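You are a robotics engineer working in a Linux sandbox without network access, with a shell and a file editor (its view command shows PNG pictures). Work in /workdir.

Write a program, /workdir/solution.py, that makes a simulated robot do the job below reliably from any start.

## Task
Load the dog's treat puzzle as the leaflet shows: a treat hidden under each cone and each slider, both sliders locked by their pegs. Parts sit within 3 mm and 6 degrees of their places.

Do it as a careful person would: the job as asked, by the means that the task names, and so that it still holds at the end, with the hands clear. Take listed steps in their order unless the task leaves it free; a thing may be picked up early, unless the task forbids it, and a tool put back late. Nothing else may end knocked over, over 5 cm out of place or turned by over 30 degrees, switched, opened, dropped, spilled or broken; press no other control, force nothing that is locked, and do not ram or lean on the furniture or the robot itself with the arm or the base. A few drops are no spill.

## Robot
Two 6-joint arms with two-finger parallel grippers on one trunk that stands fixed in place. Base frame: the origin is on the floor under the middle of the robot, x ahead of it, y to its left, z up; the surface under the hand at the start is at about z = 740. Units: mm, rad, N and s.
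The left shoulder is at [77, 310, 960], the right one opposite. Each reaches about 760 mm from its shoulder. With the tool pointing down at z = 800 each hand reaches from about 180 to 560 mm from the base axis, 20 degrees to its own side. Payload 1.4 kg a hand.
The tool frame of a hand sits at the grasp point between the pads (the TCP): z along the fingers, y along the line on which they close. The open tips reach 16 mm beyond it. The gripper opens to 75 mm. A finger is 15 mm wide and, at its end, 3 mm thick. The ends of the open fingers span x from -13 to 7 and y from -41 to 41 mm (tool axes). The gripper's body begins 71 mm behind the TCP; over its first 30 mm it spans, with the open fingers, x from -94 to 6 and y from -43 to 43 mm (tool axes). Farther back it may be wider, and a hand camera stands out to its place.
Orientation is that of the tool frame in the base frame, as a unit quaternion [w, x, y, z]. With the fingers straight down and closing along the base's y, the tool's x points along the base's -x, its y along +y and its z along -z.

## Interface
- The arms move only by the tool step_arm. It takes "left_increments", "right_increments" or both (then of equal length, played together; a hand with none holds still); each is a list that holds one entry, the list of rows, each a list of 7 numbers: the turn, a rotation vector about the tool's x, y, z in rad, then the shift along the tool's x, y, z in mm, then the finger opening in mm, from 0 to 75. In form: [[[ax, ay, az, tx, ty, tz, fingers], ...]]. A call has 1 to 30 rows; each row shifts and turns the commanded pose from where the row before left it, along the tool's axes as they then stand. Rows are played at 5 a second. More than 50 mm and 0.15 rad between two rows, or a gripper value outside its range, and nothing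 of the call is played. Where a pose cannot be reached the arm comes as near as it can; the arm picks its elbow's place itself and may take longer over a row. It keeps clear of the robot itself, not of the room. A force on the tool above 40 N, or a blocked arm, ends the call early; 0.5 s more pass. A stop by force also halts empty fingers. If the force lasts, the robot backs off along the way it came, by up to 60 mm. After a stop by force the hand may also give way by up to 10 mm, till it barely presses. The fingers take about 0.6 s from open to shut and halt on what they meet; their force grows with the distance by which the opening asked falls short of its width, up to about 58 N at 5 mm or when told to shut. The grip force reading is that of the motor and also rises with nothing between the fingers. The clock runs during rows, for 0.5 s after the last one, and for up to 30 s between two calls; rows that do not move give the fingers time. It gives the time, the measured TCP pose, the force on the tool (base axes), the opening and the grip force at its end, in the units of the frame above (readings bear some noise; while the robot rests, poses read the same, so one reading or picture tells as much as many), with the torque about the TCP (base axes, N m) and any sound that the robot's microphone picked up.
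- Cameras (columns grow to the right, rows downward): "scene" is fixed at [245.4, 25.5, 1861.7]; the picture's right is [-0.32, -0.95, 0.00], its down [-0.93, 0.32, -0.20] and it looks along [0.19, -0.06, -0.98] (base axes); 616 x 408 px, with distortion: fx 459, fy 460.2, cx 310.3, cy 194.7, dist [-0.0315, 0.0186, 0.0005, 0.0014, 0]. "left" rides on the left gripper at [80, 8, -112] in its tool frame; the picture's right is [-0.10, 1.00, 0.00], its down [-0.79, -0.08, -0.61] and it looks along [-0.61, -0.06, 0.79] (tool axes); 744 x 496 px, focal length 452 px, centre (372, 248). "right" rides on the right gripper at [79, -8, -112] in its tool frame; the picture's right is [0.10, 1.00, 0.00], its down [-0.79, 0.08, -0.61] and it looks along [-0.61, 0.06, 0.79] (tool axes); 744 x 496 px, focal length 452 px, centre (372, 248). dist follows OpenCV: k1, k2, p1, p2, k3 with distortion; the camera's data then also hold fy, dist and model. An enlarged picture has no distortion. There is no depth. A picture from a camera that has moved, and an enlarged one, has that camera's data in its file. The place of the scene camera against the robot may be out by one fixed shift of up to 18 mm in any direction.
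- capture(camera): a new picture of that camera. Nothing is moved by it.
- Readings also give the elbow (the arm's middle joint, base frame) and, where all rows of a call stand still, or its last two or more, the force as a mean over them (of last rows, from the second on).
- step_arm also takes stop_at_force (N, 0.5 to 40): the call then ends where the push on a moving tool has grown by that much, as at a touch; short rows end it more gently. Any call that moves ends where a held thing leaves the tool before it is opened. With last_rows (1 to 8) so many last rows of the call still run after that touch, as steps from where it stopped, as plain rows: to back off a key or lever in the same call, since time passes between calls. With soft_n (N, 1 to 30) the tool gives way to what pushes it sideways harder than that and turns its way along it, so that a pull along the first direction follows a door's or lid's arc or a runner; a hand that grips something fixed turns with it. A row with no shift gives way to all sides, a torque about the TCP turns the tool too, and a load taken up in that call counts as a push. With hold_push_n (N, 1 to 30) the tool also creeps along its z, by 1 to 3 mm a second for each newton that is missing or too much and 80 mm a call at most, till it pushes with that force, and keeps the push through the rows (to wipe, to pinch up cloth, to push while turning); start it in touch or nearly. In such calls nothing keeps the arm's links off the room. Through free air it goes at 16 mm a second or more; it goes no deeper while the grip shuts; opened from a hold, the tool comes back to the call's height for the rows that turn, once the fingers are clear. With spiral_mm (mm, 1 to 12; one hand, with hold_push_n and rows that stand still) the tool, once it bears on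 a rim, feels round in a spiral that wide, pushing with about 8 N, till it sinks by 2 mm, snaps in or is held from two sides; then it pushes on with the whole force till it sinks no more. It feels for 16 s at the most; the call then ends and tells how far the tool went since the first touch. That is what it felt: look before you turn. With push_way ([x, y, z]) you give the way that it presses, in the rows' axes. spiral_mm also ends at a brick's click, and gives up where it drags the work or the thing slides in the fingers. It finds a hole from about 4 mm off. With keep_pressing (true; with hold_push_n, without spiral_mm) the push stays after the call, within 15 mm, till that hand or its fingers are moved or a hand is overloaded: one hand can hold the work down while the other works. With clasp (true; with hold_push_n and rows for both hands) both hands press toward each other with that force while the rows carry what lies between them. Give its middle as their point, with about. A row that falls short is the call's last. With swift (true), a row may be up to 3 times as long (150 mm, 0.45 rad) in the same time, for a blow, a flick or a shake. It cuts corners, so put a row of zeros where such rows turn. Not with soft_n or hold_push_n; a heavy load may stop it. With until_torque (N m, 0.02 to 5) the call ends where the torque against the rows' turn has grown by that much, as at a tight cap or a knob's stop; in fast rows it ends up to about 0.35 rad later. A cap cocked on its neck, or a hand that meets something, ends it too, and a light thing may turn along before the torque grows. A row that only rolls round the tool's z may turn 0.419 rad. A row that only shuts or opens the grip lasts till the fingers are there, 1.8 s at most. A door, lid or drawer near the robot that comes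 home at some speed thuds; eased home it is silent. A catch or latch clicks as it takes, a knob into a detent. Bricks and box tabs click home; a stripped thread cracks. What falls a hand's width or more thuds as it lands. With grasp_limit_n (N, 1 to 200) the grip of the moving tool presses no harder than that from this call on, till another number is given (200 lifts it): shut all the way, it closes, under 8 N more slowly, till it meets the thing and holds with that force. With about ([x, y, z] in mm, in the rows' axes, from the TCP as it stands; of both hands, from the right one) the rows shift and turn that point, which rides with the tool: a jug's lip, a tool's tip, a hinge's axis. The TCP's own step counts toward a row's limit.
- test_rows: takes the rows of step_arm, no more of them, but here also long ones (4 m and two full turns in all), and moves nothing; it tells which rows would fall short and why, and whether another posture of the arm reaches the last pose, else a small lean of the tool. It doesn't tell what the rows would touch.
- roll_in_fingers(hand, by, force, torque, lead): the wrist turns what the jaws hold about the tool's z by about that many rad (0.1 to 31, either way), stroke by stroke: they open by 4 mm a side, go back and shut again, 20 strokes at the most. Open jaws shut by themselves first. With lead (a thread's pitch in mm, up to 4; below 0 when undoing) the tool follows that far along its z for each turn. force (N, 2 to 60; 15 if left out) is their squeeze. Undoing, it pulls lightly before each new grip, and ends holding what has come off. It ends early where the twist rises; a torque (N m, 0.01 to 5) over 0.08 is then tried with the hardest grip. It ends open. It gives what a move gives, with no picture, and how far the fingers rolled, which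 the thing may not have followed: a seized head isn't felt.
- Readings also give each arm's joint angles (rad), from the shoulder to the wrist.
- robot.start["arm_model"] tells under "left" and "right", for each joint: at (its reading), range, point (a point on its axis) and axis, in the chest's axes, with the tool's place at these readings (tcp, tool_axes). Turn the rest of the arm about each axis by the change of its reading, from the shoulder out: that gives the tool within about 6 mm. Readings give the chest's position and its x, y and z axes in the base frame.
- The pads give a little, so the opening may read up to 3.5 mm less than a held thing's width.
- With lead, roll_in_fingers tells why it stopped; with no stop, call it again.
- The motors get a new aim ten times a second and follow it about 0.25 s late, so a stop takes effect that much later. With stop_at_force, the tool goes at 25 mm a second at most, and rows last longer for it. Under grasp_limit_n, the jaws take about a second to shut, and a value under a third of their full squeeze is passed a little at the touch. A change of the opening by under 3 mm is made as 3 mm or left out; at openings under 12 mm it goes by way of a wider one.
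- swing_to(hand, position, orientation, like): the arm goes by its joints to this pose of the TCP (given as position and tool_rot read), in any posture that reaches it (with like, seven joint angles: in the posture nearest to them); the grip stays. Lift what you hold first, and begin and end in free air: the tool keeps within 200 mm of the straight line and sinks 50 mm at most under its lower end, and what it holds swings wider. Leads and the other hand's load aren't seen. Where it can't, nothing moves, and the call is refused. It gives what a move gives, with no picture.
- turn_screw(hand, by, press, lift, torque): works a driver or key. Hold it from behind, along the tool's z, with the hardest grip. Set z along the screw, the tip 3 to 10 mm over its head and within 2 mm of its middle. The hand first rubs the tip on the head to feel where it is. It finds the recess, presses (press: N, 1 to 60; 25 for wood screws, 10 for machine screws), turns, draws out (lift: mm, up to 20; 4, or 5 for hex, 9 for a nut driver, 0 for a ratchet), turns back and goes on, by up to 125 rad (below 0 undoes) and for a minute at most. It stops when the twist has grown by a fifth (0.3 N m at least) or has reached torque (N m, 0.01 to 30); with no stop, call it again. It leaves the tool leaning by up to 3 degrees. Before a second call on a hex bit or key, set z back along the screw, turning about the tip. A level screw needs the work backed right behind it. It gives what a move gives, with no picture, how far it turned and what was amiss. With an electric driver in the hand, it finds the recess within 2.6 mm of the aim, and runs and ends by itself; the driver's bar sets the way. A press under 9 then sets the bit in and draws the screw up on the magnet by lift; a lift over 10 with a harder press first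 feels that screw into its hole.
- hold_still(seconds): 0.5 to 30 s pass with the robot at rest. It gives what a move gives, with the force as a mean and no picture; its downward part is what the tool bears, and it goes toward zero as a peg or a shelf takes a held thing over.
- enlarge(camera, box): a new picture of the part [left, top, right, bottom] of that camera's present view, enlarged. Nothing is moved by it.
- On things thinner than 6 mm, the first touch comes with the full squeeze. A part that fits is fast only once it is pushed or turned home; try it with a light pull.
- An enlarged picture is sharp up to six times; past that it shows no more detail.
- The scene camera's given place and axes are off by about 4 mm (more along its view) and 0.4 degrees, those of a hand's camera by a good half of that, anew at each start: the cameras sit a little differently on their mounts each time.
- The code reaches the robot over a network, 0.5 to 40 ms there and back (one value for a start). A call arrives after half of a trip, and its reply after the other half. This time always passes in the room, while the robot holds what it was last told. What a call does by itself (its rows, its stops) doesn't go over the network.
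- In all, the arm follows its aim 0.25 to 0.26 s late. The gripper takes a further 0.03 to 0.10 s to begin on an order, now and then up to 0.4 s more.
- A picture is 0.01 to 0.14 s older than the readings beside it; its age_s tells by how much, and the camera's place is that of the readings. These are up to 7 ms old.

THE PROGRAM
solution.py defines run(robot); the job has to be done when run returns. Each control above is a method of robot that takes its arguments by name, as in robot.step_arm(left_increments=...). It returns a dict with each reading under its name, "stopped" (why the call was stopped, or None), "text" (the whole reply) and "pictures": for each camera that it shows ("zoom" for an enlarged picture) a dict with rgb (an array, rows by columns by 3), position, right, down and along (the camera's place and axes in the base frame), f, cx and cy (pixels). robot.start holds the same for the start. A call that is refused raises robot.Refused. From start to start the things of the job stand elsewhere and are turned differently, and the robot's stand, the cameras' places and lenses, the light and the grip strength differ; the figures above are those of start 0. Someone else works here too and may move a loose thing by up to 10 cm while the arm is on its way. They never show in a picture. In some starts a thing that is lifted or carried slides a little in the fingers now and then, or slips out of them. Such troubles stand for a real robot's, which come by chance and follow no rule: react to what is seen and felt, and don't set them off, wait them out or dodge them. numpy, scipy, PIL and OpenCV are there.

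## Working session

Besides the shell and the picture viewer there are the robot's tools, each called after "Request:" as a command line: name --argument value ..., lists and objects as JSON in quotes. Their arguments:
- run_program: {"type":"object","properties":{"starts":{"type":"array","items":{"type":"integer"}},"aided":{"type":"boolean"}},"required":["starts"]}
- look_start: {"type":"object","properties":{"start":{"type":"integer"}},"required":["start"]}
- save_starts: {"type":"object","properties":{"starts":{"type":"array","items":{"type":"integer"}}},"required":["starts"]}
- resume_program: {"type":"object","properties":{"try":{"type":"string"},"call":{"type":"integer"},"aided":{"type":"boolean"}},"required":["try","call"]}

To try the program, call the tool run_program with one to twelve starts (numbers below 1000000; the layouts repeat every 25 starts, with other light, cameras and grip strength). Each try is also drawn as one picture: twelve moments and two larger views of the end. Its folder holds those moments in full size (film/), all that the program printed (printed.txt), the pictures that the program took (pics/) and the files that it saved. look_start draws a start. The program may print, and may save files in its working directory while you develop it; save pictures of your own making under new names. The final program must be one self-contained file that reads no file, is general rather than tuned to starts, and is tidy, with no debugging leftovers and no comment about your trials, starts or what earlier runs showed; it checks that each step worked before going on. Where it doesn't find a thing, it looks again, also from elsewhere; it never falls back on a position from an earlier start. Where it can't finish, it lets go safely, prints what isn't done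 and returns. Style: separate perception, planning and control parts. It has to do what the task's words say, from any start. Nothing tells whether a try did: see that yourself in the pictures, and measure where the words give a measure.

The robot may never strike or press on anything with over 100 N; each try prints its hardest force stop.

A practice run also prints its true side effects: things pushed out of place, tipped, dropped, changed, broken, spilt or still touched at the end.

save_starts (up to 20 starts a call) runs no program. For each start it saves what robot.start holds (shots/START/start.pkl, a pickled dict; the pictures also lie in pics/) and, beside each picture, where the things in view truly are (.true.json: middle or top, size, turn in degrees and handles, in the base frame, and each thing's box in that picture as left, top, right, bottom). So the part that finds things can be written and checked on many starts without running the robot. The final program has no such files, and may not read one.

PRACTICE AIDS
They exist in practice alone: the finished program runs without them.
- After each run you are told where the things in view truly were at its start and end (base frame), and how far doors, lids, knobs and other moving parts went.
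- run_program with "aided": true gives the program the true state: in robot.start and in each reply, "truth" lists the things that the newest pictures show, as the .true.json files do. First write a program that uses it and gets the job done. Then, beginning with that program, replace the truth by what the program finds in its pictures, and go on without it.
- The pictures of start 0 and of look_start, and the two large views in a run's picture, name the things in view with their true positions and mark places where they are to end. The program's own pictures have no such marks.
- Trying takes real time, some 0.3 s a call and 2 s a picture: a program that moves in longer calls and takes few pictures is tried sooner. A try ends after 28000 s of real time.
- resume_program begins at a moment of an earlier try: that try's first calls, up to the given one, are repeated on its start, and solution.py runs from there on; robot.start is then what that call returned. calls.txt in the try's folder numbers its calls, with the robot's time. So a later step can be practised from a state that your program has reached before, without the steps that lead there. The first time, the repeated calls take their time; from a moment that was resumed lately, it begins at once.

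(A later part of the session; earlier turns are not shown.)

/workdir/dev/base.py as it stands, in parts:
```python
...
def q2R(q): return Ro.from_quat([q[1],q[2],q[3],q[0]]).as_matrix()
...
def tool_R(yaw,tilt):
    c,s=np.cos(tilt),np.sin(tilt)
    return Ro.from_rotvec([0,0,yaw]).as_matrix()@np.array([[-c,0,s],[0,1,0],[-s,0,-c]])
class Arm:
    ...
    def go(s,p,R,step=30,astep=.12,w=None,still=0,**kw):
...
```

Request:
run_program --starts '[0]' --aided true

```text
start 0: the program ran to its end; ended at 29 s after 36 calls; force stops 0; side effects: none; picture: runs/003_start0/film.png
truly, at the start (base frame, mm): puzzle board middle [509.0, -101.0, 756.0], turned -173.0 degrees; round dog treat middle [400.0, 80.0, 746.0], turned 7.0 degrees; round dog treat middle [316.0, 102.0, 746.0], turned 156.0 degrees; round dog treat middle [504.0, 226.0, 746.0], turned 102.0 degrees; round dog treat middle [436.0, -370.0, 746.0], turned 73.0 degrees; round dog treat middle [370.0, -400.0, 746.0], turned 121.0 degrees; puzzle cone middle [495.0, 86.0, 764.0], turned 66.0 degrees; puzzle cone middle [522.0, 163.0, 764.0], turned -75.0 degrees; puzzle cone middle [530.0, -473.0, 764.0], turned 51.0 degrees; puzzle slider middle [630.0, 67.0, 756.0], turned -99.0 degrees; locking peg middle [594.0, 189.0, 765.0], turned -15.0 degrees; puzzle slider middle [694.0, -287.0, 756.0], turned -8.0 degrees; locking peg middle [569.0, -272.0, 765.0], turned -97.0 degrees
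truly, at the end (base frame, mm): puzzle board middle [446.0, -123.0, 756.0], turned -173.0 degrees; round dog treat middle [400.0, 80.0, 746.0], turned 7.0 degrees; round dog treat middle [316.0, 102.0, 746.0], turned 156.0 degrees; round dog treat middle [504.0, 226.0, 746.0], turned 102.0 degrees; round dog treat middle [436.0, -370.0, 746.0], turned 73.0 degrees; puzzle cone middle [495.0, 86.0, 764.0], turned 66.0 degrees; puzzle cone middle [522.0, 163.0, 764.0], turned -75.0 degrees; puzzle cone middle [530.0, -473.0, 764.0], turned 51.0 degrees; puzzle slider middle [630.0, 67.0, 756.0], turned -99.0 degrees; locking peg middle [594.0, 189.0, 765.0], turned -15.0 degrees; puzzle slider middle [694.0, -287.0, 756.0], turned -8.0 degrees; locking peg middle [569.0, -272.0, 765.0], turned -97.0 degrees; puzzle leaflet middle [824.0, -30.0, 873.0], turned -86.0 degrees
.  830.] err [-1.2  0.5 -0.3] rot [-0.26  0.32  0.41] F [1.7, 0.8, 0.6] w 74.9 None [] t 29.3 1.51
{'stopped': None, 'text': 'right hand would fall short: row 1 (row 1: joint 4 at its end (1 is at the shoulder); short by 282.0 mm and 0.0 rad; no clear posture reaches the last pose from here)', 'right hand would fall short': 'row 1 (row 1: joint 4 at its end (1 is at the shoulder); short by 282.0 mm and 0.0 rad; no clear posture reaches the last pose from here)', 'truth': [{'name': 'puzzle board', 'centre': [446.0, -123.0, 756.0], 'size': [320.0, 200.0, 33.0], 'yaw': -173.0, 'tilt': 0, 'foot_top_z': [740.0, 773.0]}, {'name': 'round dog treat', 'centre': [400.0, 80.0, 746.0], 'size': [28.0, 28.0, 12.0], 'yaw': 7.0, 'tilt': 0, 'foot_top_z': [740.0, 752.0]}, {'name': 'round dog treat', 'centre': [316.0, 102.0, 746.0], 'size': [28.0, 28.0, 12.0], 'yaw': 156.0, 'tilt': 0, 'foot_top_z': [740.0, 752.0]}, {'name':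 'round dog treat', 'centre': [504.0, 226.0, 746.0], 'size': [28.0, 28.0, 12.0], 'yaw': 102.0, 'tilt': 0, 'foot_top_z': [740.0, 752.0]}, {'name': 'round dog treat', 'centre': [436.0, -370.0, 746.0], 'size': [28.0, 28.0, 12.0], 'yaw': 73.0, 'tilt': 0, 'foot_top_z': [740.0, 752.0]}, {'name': 'round dog treat', 'centre': [370.0, -400.0, 746.0], 'size': [28.0, 28.0, 12.0], 'yaw': 121.0, 'tilt': 0, 'foot_top_z': [740.0, 752.0]}, {'name': 'puzzle cone', 'centre': [495.0, 86.0, 764.0], 'size': [48.0, 48.0, 48.0], 'yaw': 66.0, 'tilt': 0, 'foot_top_z': [740.0, 788.0]}, {'name': 'puzzle cone', 'centre': [522.0, 163.0, 764.0], 'size': [48.0, 48.0, 48.0], 'yaw': -75.0, 'tilt': 0, 'foot_top_z': [740.0, 788.0]}, {'name': 'puzzle cone', 'centre': [530.0, -473.0, 764.0], 'size': [48.0, 48.0, 48.0], 'yaw': 51.0, 'tilt': 0, 'foot_top_z': [740.0, 788.0]}, {'name': 'puzzle slider', 'centre': [630.0, 67.0, 756.0], 'size': [56.0, 44.0, 33.0], 'yaw': -99.0, 'tilt': 0, 'foot_top_z': [740.0, 773.0]}, {'name': 'locking peg', 'centre': [594.0, 189.0, 765.0], 'size': [28.0, 28.0, 51.0], 'yaw': -15.0, 'tilt': 0, 'foot_top_z': [740.0, 791.0]}, {'name': 'puzzle slider', 'centre': [694.0, -287.0, 756.0], 'size': [56.0, 44.0, 33.0], 'yaw': -8.0, 'tilt': 0, 'foot_top_z': [740.0, 773.0]}, {'name': 'locking peg', 'centre': [569.0, -272.0, 765.0], 'size': [28.0, 28.0, 51.0], 'yaw': -97.0, 'tilt': 0, 'foot_top_z': [740.0, 791.0]}, {'name': 'puzzle leaflet', 'centre': [824.0, -30.0, 873.0], 'size': [420.0, 193.0, 265.0], 'yaw': -86.0, 'tilt': 0, 'foot_top_z': [740.0, 1005.0]}], 'pictures': {}}
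```

```bash
cd /workdir; cut -c1-260 runs/003_start0/printed.txt; ls runs/003_start0 runs/003_start0/pics; python3 - <<'EOF'
import cv2,numpy as np,glob
fs=sorted(glob.glob('runs/003_start0/pics/0*_right.png'))[2:]
ims=[cv2.imread(f) for f in fs]
print(fs)
cv2.imwrite('/tmp/a.png',np.vstack([np.hstack(ims[i*2:i*2+2]) for i in range(3)]))
EOF
```

```text
/workdir/runs/003_start0 True
right cmd [ 255.6 -467.9  967.4] err [ 0.  -0.1  0. ] rot [ 0.    0.11 -0.  ] F [-0.4, -0.8, -0.2] w 74.9 None [] t 0.8 0.39
time_s: 0.8
left_position: [263.8, 454.2, 1002.8]
left_tool_rot: [-0.001, -0.001, 1.0, 0.004]
left_contact_force: [-1.0, 0.0, 0.0]
left_mean force: [0.12, 0.07, 0.17]
left_wrist_torque: [-0.01, -0.01, 0.01]
left_width: 74.9
left_grasp_force: 0.1
left_joint angles: [-0.553, 0.073, 0.0, 1.66, 1.403, 1.58, -0.55]
left_elbow: [94.0, 321.0, 1222.9]
right_position: [255.6, -468.0, 967.4]
right_tool_rot: [-0.002, 0.002, 1.0, -0.005]
right_contact_force: [-0.4, -0.8, -0.2]
right_mean force: [-0.16, -0.45, -0.05]
right_wrist_torque: [0.02, 0.0, -0.01]
right_width: 74.9
right_grasp_force: 0.0
right_joint angles: [-0.606, 0.077, 0.0, 1.798, 1.265, 1.581, -0.602]
right_elbow: [92.9, -323.0, 1222.9]
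right joints allow a turn about the tool's z of: [2.793, -1.396]
chest position: [-0.1, -0.2, 960.0]
chest axes: [[1.0, 0.0, 0.0], [0.0, 1.0, 0.0], [0.0, 0.0, 1.0]]
dict_keys(['stopped', 'text', 'time_s', 'left_position', 'left_tool_rot', 'left_contact_force', 'left_mean force', 'left_wrist_torque', 'left_width', 'left_grasp_force', 'left_joint angles', 'left_elbow', 'right_position', 'right_tool_rot', 'right_contact_forc
right cmd [ 255.6 -467.9  967.4] err [ 0.  -0.1  0. ] rot [ 0.    0.11 -0.  ] F [-0.3, -0.8, -0.2] w 74.9 None [] t 1.5 0.36
right cmd [ 255.6 -467.9  967.4] err [ 0.  -0.1  0. ] rot [ 0.    0.11 -0.  ] F [-0.5, 0.0, 0.9] w 74.9 None [] t 2.2 0.4
right cmd [ 400. -200.  900.] err [ 1.5  1.6 -1.3] rot [ 0.11 -0.11  0.23] F [-0.8, -0.5, 0.6] w 74.9 None [] t 4.9 1.46
right cmd [ 400. -200.  900.] err [ 1.5  1.7 -1.3] rot [ 0.11 -0.11  0.23] F [-0.4, -0.1, 1.0] w 74.9 None [] t 5.6 0.34
right cmd [ 400. -200.  900.] err [ 1.5  1.7 -1.4] rot [ 0.11 -0.11  0.23] F [-0.1, -0.9, 0.6] w 74.9 None [] t 6.3 0.77
0.6325550079345703 taken dict_keys(['stopped', 'text', 'taken', 'truth', 'pictures'])
right cmd [ 402. -200.  900.] err [ 0.9  1.2 -0.9] rot [0.11 0.   0.11] F [-1.7, -0.5, 0.7] w 74.9 None [] t 7.0 0.36
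right cmd [ 404. -200.  900.] err [ 0.9  1.2 -1.5] rot [0.11 0.   0.11] F [-2.3, -0.9, -0.5] w 74.9 None [] t 7.7 0.34
right cmd [ 406. -200.  900.] err [ 0.5  1.5 -1.2] rot [ 0.11 -0.11  0.  ] F [-2.1, -1.0, -0.1] w 74.9 None [] t 8.4 0.35
right cmd [ 404. -200.  900.] err [ 1.5  2.2 -1.3] rot [0.11 0.   0.11] F [1.6, 0.1, -0.1] w 74.9 None [] t 9.2 0.35
right cmd [ 402. -200.  900.] err [-0.2  1.8 -1.8] rot [0.   0.23 0.23] F [1.3, 0.8, -0.4] w 74.9 None [] t 9.9 0.35
right cmd [ 402. -198.  900.] err [-0.7  1.2 -0.8] rot [0.   0.23 0.23] F [1.6, -0.5, -0.6] w 74.9 None [] t 10.6 0.35
right cmd [ 402. -196.  900.] err [ 0.1 -0.1 -0.4] rot [0.   0.11 0.23] F [-1.7, -0.6, 0.0] w 74.9 None [] t 11.3 0.34
right cmd [ 402. -194.  900.] err [0.5 0.2 0.3] rot [0.11 0.   0.23] F [-2.2, -0.3, -0.4] w 74.9 None [] t 12.0 0.56
right cmd [ 402. -196.  900.] err [-0.2  0.9 -0.9] rot [0.   0.11 0.11] F [0.4, 0.2, 0.6] w 74.9 None [] t 12.7 0.58
right cmd [ 402. -198.  900.] err [-0.5  0.2 -1.6] rot [ 0.    0.23 -0.11] F [1.2, 0.5, -0.5] w 74.9 None [] t 13.4 0.35
right cmd [ 402. -198.  902.] err [ 1.1  1.  -0.9] rot [ 0.    0.11 -0.11] F [-0.7, -0.2, -0.8] w 74.9 None [] t 14.2 0.35
right cmd [ 402. -198.  904.] err [ 0.3  1.2 -1.5] rot [0.11 0.   0.  ] F [0.6, 0.5, 0.3] w 74.9 None [] t 14.9 0.35
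right cmd [ 402. -198.  906.] err [ 0.8  0.6 -1.8] rot [ 0.    0.   -0.11] F [1.0, 0.1, -0.2] w 74.9 None [] t 15.6 0.34
right cmd [ 402. -198.  904.] err [ 0.   0.5 -0.5] rot [ 0.    0.11 -0.11] F [1.3, 1.2, 0.3] w 74.9 None [] t 16.3 0.34
right cmd [ 402. -198.  902.] err [-0.6  0.2 -0.8] rot [ 0.    0.23 -0.11] F [1.3, 0.6, 0.5] w 74.9 None [] t 17.0 0.35
right cmd [ 402. -198.  900.] err [-0.9  0.5 -0.4] rot [0.   0.23 0.  ] F [-0.3, -0.6, 0.9] w 74.9 None [] t 17.7 0.54
right cmd [ 480. -150.  900.] err [-0.3  0.5 -0.2] rot [0.11 0.11 0.23] F [-4.4, -0.5, 0.2] w 74.9 None [] t 19.0 0.6
right cmd [ 480. -150.  830.] err [0.  1.5 0.5] rot [0.11 0.   0.11] F [2.9, 0.1, -0.3] w 74.9 None [] t 20.3 0.87
right cmd [ 560. -150.  830.] err [-1.3  1.3 -2.3] rot [ 0.06  0.27 -0.22] F [2.5, 0.9, 0.5] w 74.9 None [] t 21.8 0.73
right cmd [ 640. -150.  850.] err [-0.9  1.3 -1.9] rot [-0.24  0.26 -0.18] F [-4.7, -1.2, 0.8] w 74.9 None [] t 22.9 0.54
right cmd [ 440. -100.  830.] err [-0.8  3.3  0.9] rot [ 0.06 -0.09 -0.1 ] F [-2.2, -1.2, 1.0] w 74.9 None [] t 25.8 1.25
right cmd [ 440. -100.  830.] err [-1.2  0.5 -0.3] rot [-0.26  0.32  0.41] F [1.7, 0.8, 0.6] w 74.9 None [] t 29.3 1.51
{'stopped': None, 'text': 'right hand would fall short: row 1 (row 1: joint 4 at its end (1 is at the shoulder); short by 282.0 mm and 0.0 rad; no clear posture reaches the last pose from here)', 'right hand would fall short': 'row 1 (row 1: joint 4 at its end
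runs/003_start0:
calls.txt
film
film.png
log.pkl
pics
printed.txt
solution.py

runs/003_start0/pics:
000_left.json
000_left.png
000_right.json
000_right.png
000_scene.json
000_scene.png
008_right.json
008_right.png
028_right.json
028_right.png
030_right.json
030_right.png
032_right.json
032_right.png
035_right.json
035_right.png
037_right.json
037_right.png
040_right.json
040_right.png
['runs/003_start0/pics/028_right.png', 'runs/003_start0/pics/030_right.png', 'runs/003_start0/pics/032_right.png', 'runs/003_start0/pics/035_right.png', 'runs/003_start0/pics/037_right.png', 'runs/003_start0/pics/040_right.png']
```

View /tmp/a.png

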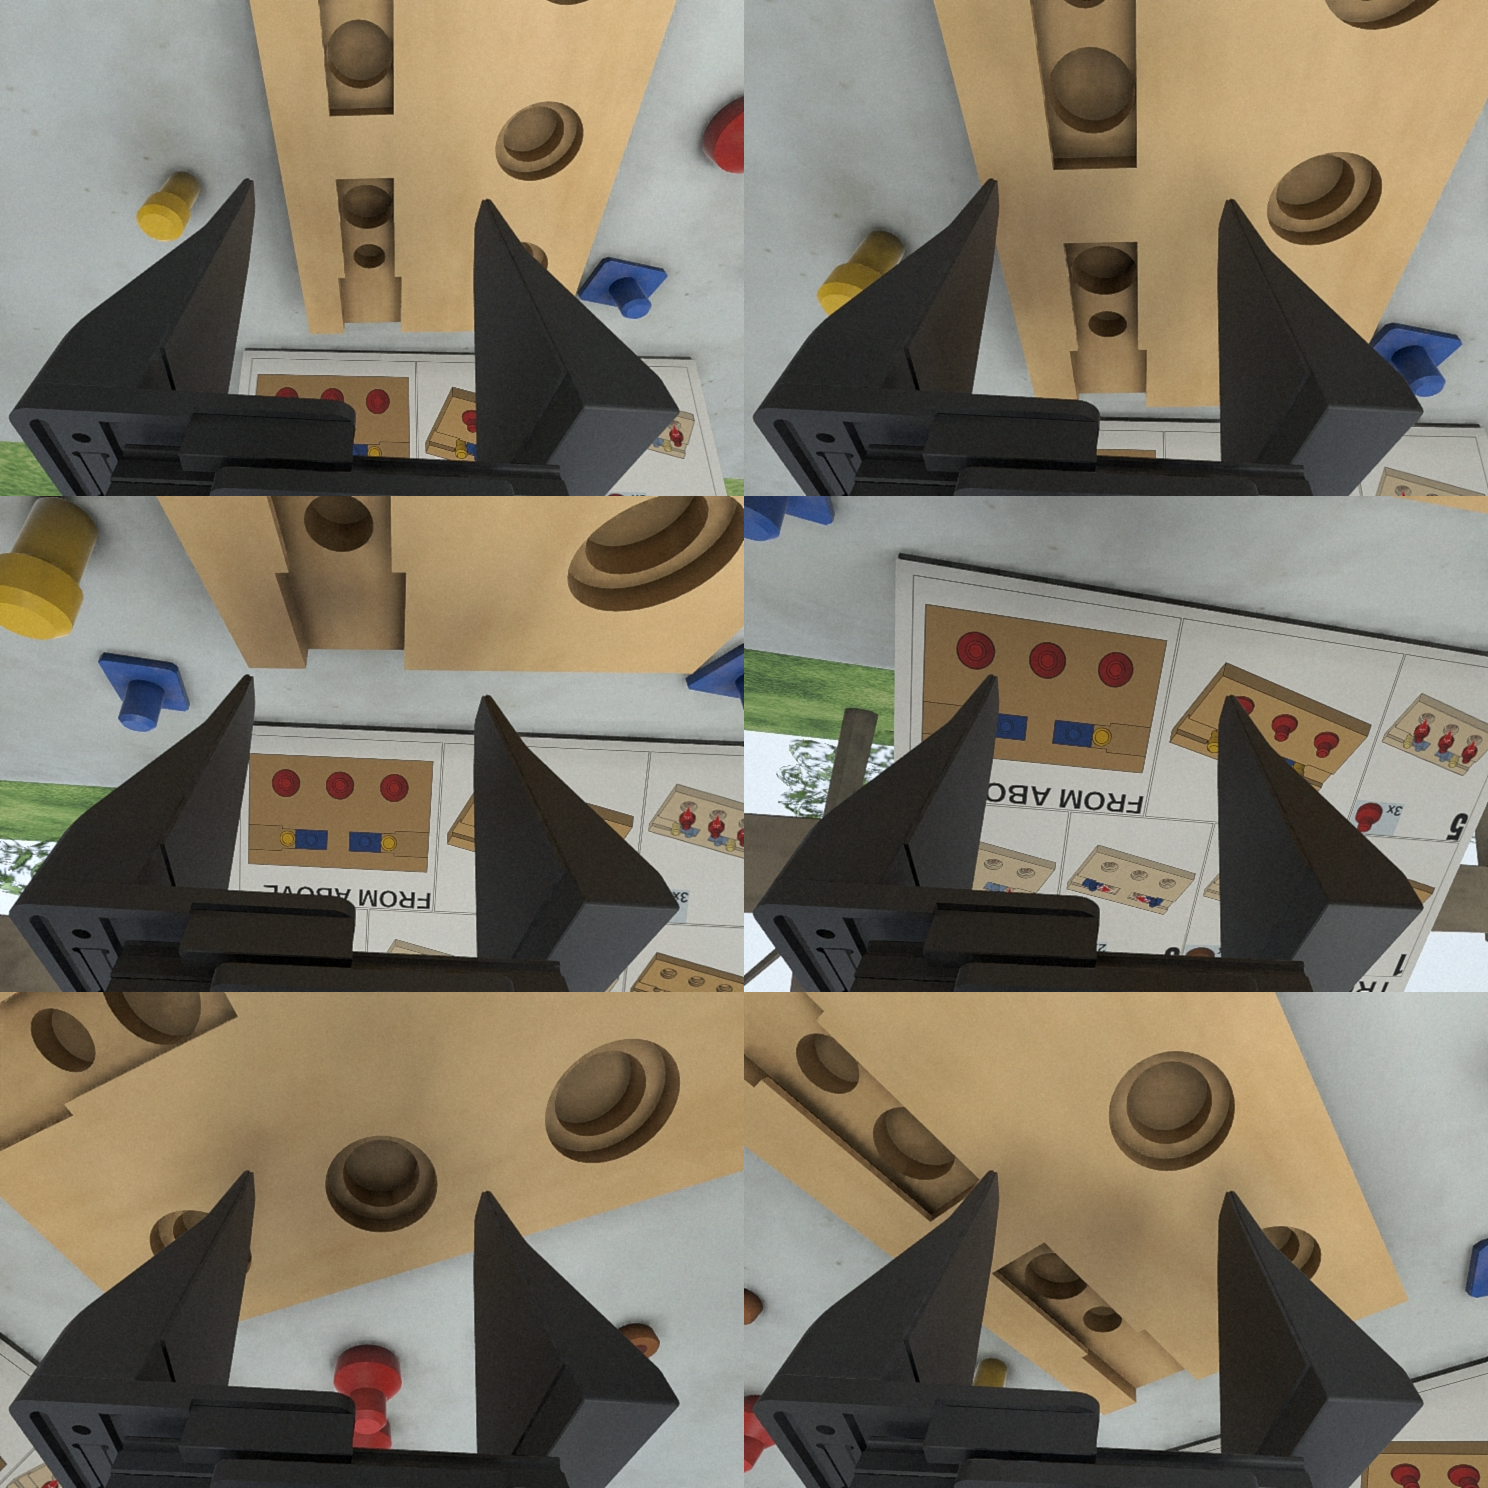

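```bash
cd /workdir; cat >> dev/base.py <<'EOF'
def proj(pic,P):
    d=np.atleast_2d(P)-np.array(pic['position']); z=d@np.array(pic['along'])
    return np.stack([pic['cx']+pic['f']*(d@np.array(pic['right']))/z, pic['cy']+pic.get('fy',pic['f'])*(d@np.array(pic['down']))/z],1)
def zoom_at(robot,cam,pic,P,half):
    u,v=proj(pic,P)[0]
    return robot.enlarge(camera=cam,box=[int(u-half*1.5),int(v-half),int(u+half*1.5),int(v+half)])
EOF
cat > solution.py <<'EOF'
import sys; sys.path.insert(0,'/workdir/dev')
from base import *
def run(robot):
    log=[]
    sc=robot.start['pictures']['scene']
    a=Arm(robot,'right',log)
    z=np.array([1.,0,0]); 
    a.go([450,-100,1200],tool_R(0,np.pi/2))
    R0=tool_R(0,np.pi/2)
    for roll,w in ((0,75),(0,28),(np.pi/2,28),(-np.pi/2,28)):
        R=R0@Ro.from_rotvec([0,0,roll]).as_matrix()
        a.go([450,-100,1200],R,w=w,still=3)
        log.append(('cap',zoom_at(robot,'scene',sc,a.p-R[:,2]*70,80)))
        log.append(('cap',zoom_at(robot,'scene',sc,a.p-R[:,2]*15,35)))
    for w in (75,50,28,20,0):
        a.go(a.p,a.R,w=w,still=4)
        log.append(('cap',robot.capture(camera='right')))
    pickle.dump(log,open('log.pkl','wb'))
EOF
```

```text
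(no output)
```

Request:
run_program --starts '[0]'

```text
start 0: the program ran to its end; ended at 26 s after 23 calls; force stops 0; side effects: none; picture: runs/004_start0/film.png
truly, at the start (base frame, mm): puzzle board middle [509.0, -101.0, 756.0], turned -173.0 degrees; round dog treat middle [400.0, 80.0, 746.0], turned 7.0 degrees; round dog treat middle [316.0, 102.0, 746.0], turned 156.0 degrees; round dog treat middle [504.0, 226.0, 746.0], turned 102.0 degrees; round dog treat middle [436.0, -370.0, 746.0], turned 73.0 degrees; round dog treat middle [370.0, -400.0, 746.0], turned 121.0 degrees; puzzle cone middle [495.0, 86.0, 764.0], turned 66.0 degrees; puzzle cone middle [522.0, 163.0, 764.0], turned -75.0 degrees; puzzle cone middle [530.0, -473.0, 764.0], turned 51.0 degrees; puzzle slider middle [630.0, 67.0, 756.0], turned -99.0 degrees; locking peg middle [594.0, 189.0, 765.0], turned -15.0 degrees; puzzle slider middle [694.0, -287.0, 756.0], turned -8.0 degrees; locking peg middle [569.0, -272.0, 765.0], turned -97.0 degrees
truly, at the end (base frame, mm): puzzle board middle [509.0, -101.0, 756.0], turned -173.0 degrees; round dog treat middle [400.0, 80.0, 746.0], turned 7.0 degrees; round dog treat middle [316.0, 102.0, 746.0], turned 156.0 degrees; round dog treat middle [504.0, 226.0, 746.0], turned 102.0 degrees; round dog treat middle [436.0, -370.0, 746.0], turned 73.0 degrees; round dog treat middle [370.0, -400.0, 746.0], turned 121.0 degrees; puzzle cone middle [495.0, 86.0, 764.0], turned 66.0 degrees; puzzle cone middle [522.0, 163.0, 764.0], turned -75.0 degrees; puzzle cone middle [530.0, -473.0, 764.0], turned 51.0 degrees; puzzle slider middle [630.0, 67.0, 756.0], turned -99.0 degrees; locking peg middle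 [594.0, 189.0, 765.0], turned -15.0 degrees; puzzle slider middle [694.0, -287.0, 756.0], turned -8.0 degrees; locking peg middle [569.0, -272.0, 765.0], turned -97.0 degrees
right cmd [ 450. -100. 1200.] err [ 0.9 -0.7 -2.5] rot [0.08 0.57 0.24] F [-1.7, -2.4, -2.2] w 74.9 None [] t 3.8 1.7
right cmd [ 450. -100. 1200.] err [ 1.  -0.5 -2.3] rot [0.16 0.65 0.32] F [-0.6, 0.0, -0.7] w 74.9 None [] t 5.1 0.59
right cmd [ 450. -100. 1200.] err [ 1.1 -0.3 -1.5] rot [ 0. -0.  0.] F [-0.6, -0.7, -0.5] w 28.0 None [] t 6.8 0.73
right cmd [ 450. -100. 1200.] err [-0.3  0.4 -1.1] rot [-0.34  0.34  0.  ] F [2.1, 0.1, 0.6] w 28.0 None [] t 10.7 1.64
right cmd [ 450. -100. 1200.] err [0.5 0.5 0.4] rot [ 0.23 -0.    0.23] F [-0.2, -0.8, 1.5] w 28.0 None [] t 17.3 2.71
right cmd [ 450. -100. 1200.] err [0.  0.7 0.2] rot [-0.11  0.11  0.  ] F [0.5, -0.6, -0.4] w 74.9 None [] t 19.2 0.78
right cmd [ 450. -100. 1200.] err [0.1 0.6 0.1] rot [-0.    0.23  0.  ] F [-0.3, 0.4, -0.8] w 50.0 None [] t 20.9 0.78
right cmd [ 450. -100. 1200.] err [0.2 0.5 0.7] rot [-0.    0.11 -0.11] F [0.0, 0.0, -0.4] w 28.0 None [] t 22.7 0.79
right cmd [ 450. -100. 1200.] err [0.3 0.4 0.7] rot [-0.    0.11 -0.11] F [0.3, -0.4, 0.5] w 19.9 None [] t 24.2 0.67
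right cmd [ 450. -100. 1200.] err [0.3 0.4 0.7] rot [-0.    0.11 -0.11] F [-0.4, 0.3, -0.6] w 0.0 None [] t 25.9 0.81
```

```bash
cd /workdir; cat > dev/mont.py <<'EOF'
import cv2,numpy as np,sys,glob
def mont(ims,cols,out,size=None,gamma=1.):
    size=size or (ims[0].shape[1],ims[0].shape[0])
    ims=[cv2.resize(i,size,interpolation=cv2.INTER_AREA) for i in ims]
    while len(ims)%cols: ims.append(np.zeros_like(ims[0]))
    m=np.vstack([np.hstack(ims[i:i+cols]) for i in range(0,len(ims),cols)])
    if gamma!=1: m=(255*(m/255.)**gamma).astype(np.uint8)
    cv2.imwrite(out,m)
if __name__=='__main__':
    fs=sys.argv[4:]
    ims=[]
    for f in fs:
        im=cv2.imread(f); cv2.putText(im,f.split('/')[-1][:-4],(5,22),0,.7,(255,0,255),2); ims.append(im)
    w=int(sys.argv[3])
    mont(ims,int(sys.argv[2]),sys.argv[1],(w,int(w*ims[0].shape[0]/ims[0].shape[1])))
EOF
python3 dev/mont.py /tmp/a.png 2 616 runs/004_start0/pics/*zoom.png; python3 dev/mont.py /tmp/b.png 2 744 $(ls runs/004_start0/pics/*right.png | tail -4); cat runs/004_start0/pics/*zoom.json | head -c 900
```

```text
{"position": [245.4, 25.5, 1861.7], "right": [-0.322, -0.9467, 0.0], "down": [-0.9274, 0.3154, -0.2012], "along": [0.1905, -0.0648, -0.9796], "f": 1173.8, "cx": 177.8, "cy": 261.0, "age_s": 0.112}{"position": [245.4, 25.5, 1861.7], "right": [-0.322, -0.9467, 0.0], "down": [-0.9274, 0.3154, -0.2012], "along": [0.1905, -0.0648, -0.9796], "f": 2689.5, "cx": 83.8, "cy": 525.5, "age_s": 0.122}{"position": [245.4, 25.5, 1861.7], "right": [-0.322, -0.9467, 0.0], "down": [-0.9274, 0.3154, -0.2012], "along": [0.1905, -0.0648, -0.9796], "f": 1173.8, "cx": 177.8, "cy": 261.0, "age_s": 0.124}{"position": [245.4, 25.5, 1861.7], "right": [-0.322, -0.9467, 0.0], "down": [-0.9274, 0.3154, -0.2012], "along": [0.1905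, -0.0648, -0.9796], "f": 2689.5, "cx": 83.8, "cy": 525.5, "age_s": 0.134}{"position": [245.4, 25.5, 1861.7], "right": [-0.322, -0.9467, 0.0], "down": [-0.9274, 0.3154, -0.2012], "along": [0.1
```

View /tmp/a.png

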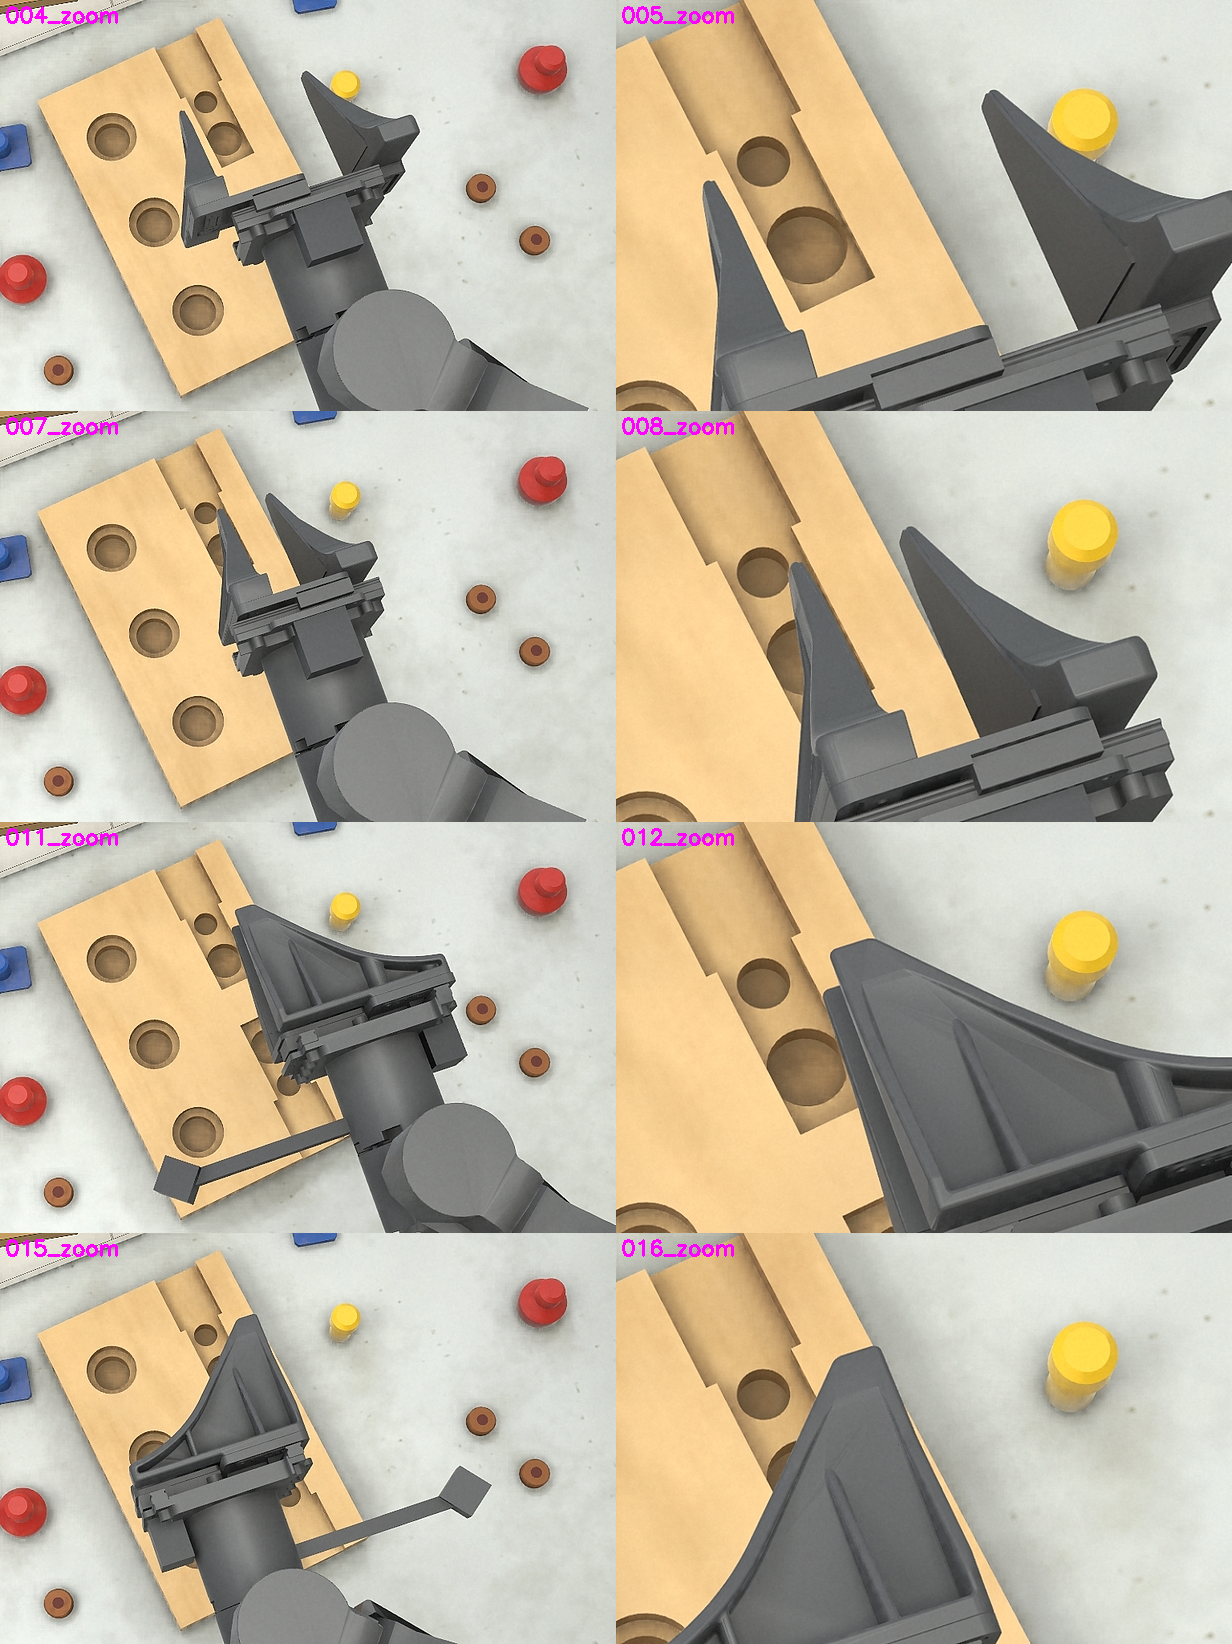

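View /tmp/b.png

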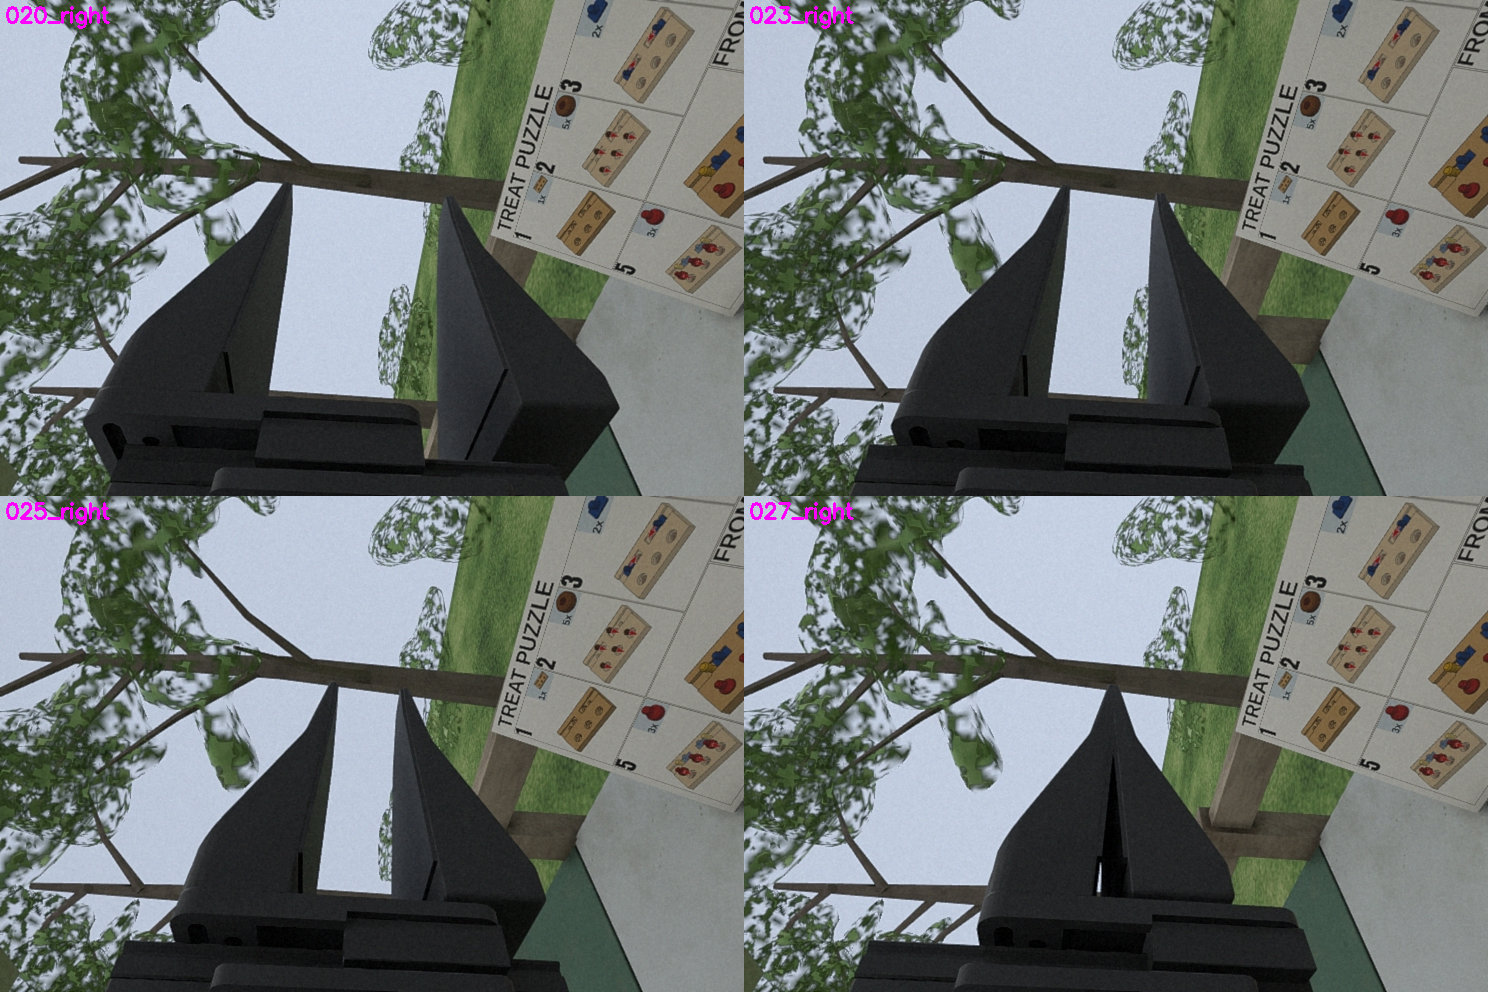

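```bash
cd /workdir; cat > /tmp/m.py <<'EOF'
import sys; sys.path.insert(0,'dev')
from base import *
import cv2
log=pickle.load(open('runs/004_start0/log.pkl','rb'))
outs=[]
def rect(pic,p,R,ax,off,rng,sc):
    (a0,a1),(b0,b1)=rng
    A,B=np.meshgrid(np.arange(a0,a1,1/sc),np.arange(b1,b0,-1/sc))
    L=np.zeros(A.shape+(3,));L[...,ax]=A;L[...,2]=B;L[...,1-ax]=off
    uv=proj(pic,L.reshape(-1,3)@R.T+p).reshape(A.shape+(2,)).astype(np.float32)
    im=cv2.remap(pic['rgb'][...,::-1].copy(),uv[...,0],uv[...,1],cv2.INTER_CUBIC)
    for a in range(a0,a1,10): cv2.line(im,(int((a-a0)*sc),0),(int((a-a0)*sc),2000),(0,0,255) if a==0 else (255,200,0) if a%50==0 else (160,160,160),1)
    for b in range(b0,b1,10): cv2.line(im,(0,int((b1-b)*sc)),(2000,int((b1-b)*sc)),(0,0,255) if b==0 else (255,200,0) if b%50==0 else (160,160,160),1)
    return im
k=0
for i,e in enumerate(log):
    if e[0]=='go': r=e[4]; p=np.array(r['right_position']);R=q2R(r['right_tool_rot'])
    elif 'zoom' in e[1]['pictures']:
        pic=e[1]['pictures']['zoom']; k+=1
        up=np.sign(R[2,1])
        if k==5: outs.append(rect(pic,p,R,0,up*5,((-110,110),(-180,40)),3.5))
        if k==7: outs.append(rect(pic,p,R,0,up*5,((-110,110),(-180,40)),3.5))
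        if k==1: outs.append(rect(pic,p,R,1,-40,((-110,110),(-180,40)),3.5))
        if k==8: outs.append(rect(pic,p,R,0,up*16,((-60,50),(-80,30)),7))
cv2.imwrite('/tmp/a.png',np.vstack([np.hstack(outs[:2]),np.hstack(outs[2:])]))
EOF
python3 /tmp/m.py
```

```text
(no output)
```

View /tmp/a.png

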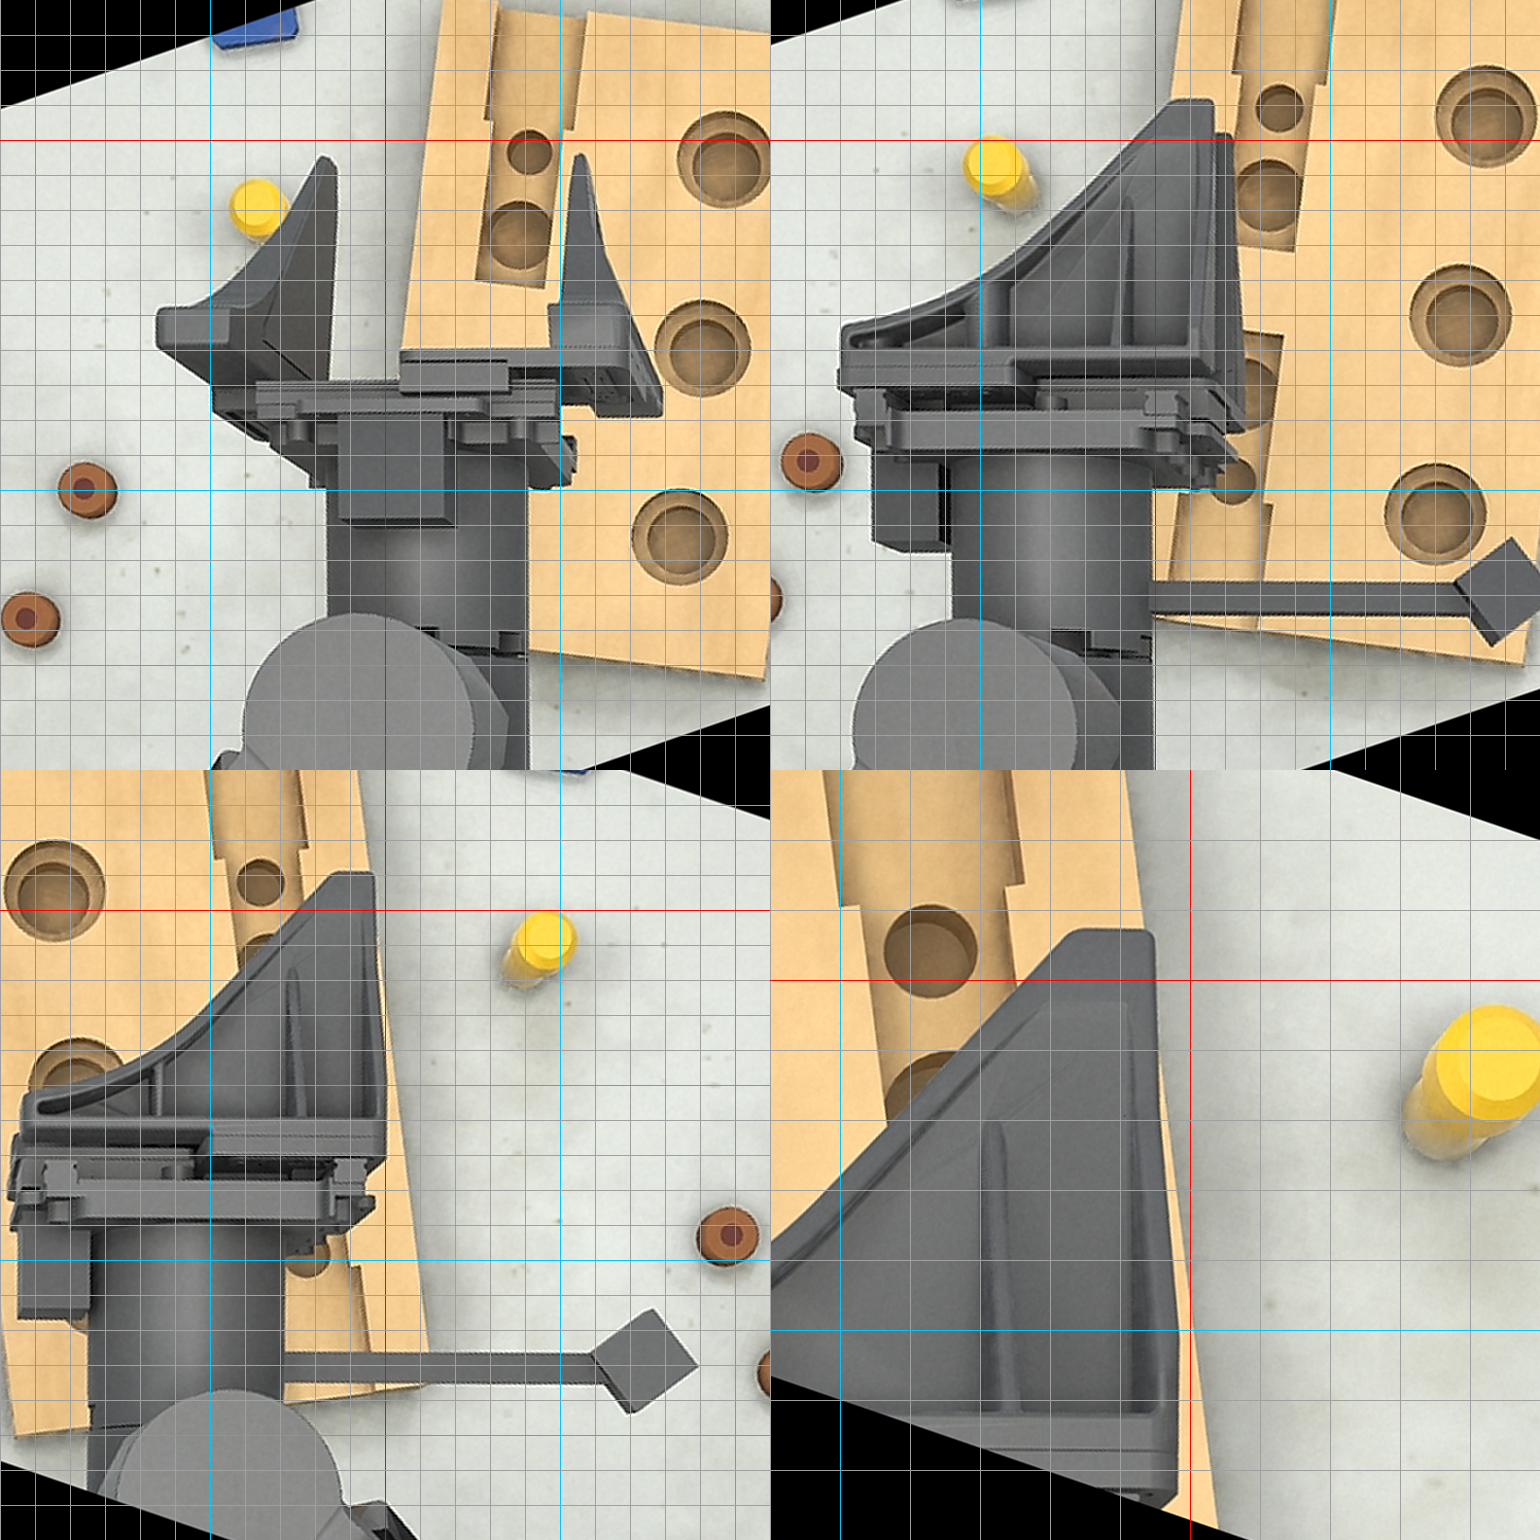

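```bash
cd /workdir; cat > /tmp/m.py <<'EOF'
import sys; sys.path.insert(0,'dev')
from base import *
import cv2,json
pic=json.load(open('runs/002_start0/pics/004_zoom.json')); im=cv2.imread('runs/002_start0/pics/004_zoom.png')
# homography by the 4 top corners
src=np.float32([[141,103],[319,24.5],[464.5,301],[280.5,389]])
sc=4
# board frame: x along length, y across (yaw -173 => +x toward robot, +y to robot's right)
dst=np.float32([[-160,-100],[-160,100],[160,100],[160,-100]])
H=cv2.getPerspectiveTransform(src,np.float32([[(x+170)*sc,(110-y)*sc] for x,y in dst]))
o=cv2.warpPerspective(im,H,(340*sc,220*sc),flags=cv2.INTER_CUBIC)
for a in range(-170,170,10): cv2.line(o,((a+170)*sc,0),((a+170)*sc,2000),(0,0,255) if a==0 else (255,200,0) if a%50==0 else (160,160,160),1)
for b in range(-110,110,10): cv2.line(o,(0,(110-b)*sc),(2000,(110-b)*sc),(0,0,255) if b==0 else (255,200,0) if b%50==0 else (160,160,160),1)
cv2.imwrite('/tmp/a.png',o)
EOF
python3 /tmp/m.py
cat > solution.py <<'EOF'
import sys; sys.path.insert(0,'/workdir/dev')
from base import *
def run(robot):
    log=[]
    sc=robot.start['pictures']['scene']
    a=Arm(robot,'right',log); b=Arm(robot,'left',log)
    a.go([200,-520,1000],tool_R(-.8,0)); b.go([200,520,1000],tool_R(.8,0))
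    r=robot.capture(camera='scene'); log.append(('cap',r))
    for t in r['truth']:
        c=np.array(t['centre'])
        if 'board' in t['name']:
            log.append(('cap',zoom_at(robot,'scene',sc,c,75),t))
            for s in (-1,0,1):
                log.append(('cap',zoom_at(robot,'scene',sc,c+s*100*np.array([np.cos(np.radians(t['yaw'])),np.sin(np.radians(t['yaw'])),0]),34),t))
        elif 'leaf' not in t['name']:
            log.append(('cap',zoom_at(robot,'scene',sc,c,24),t))
    pickle.dump(log,open('log.pkl','wb'))
EOF
```

```text
(no output)
```

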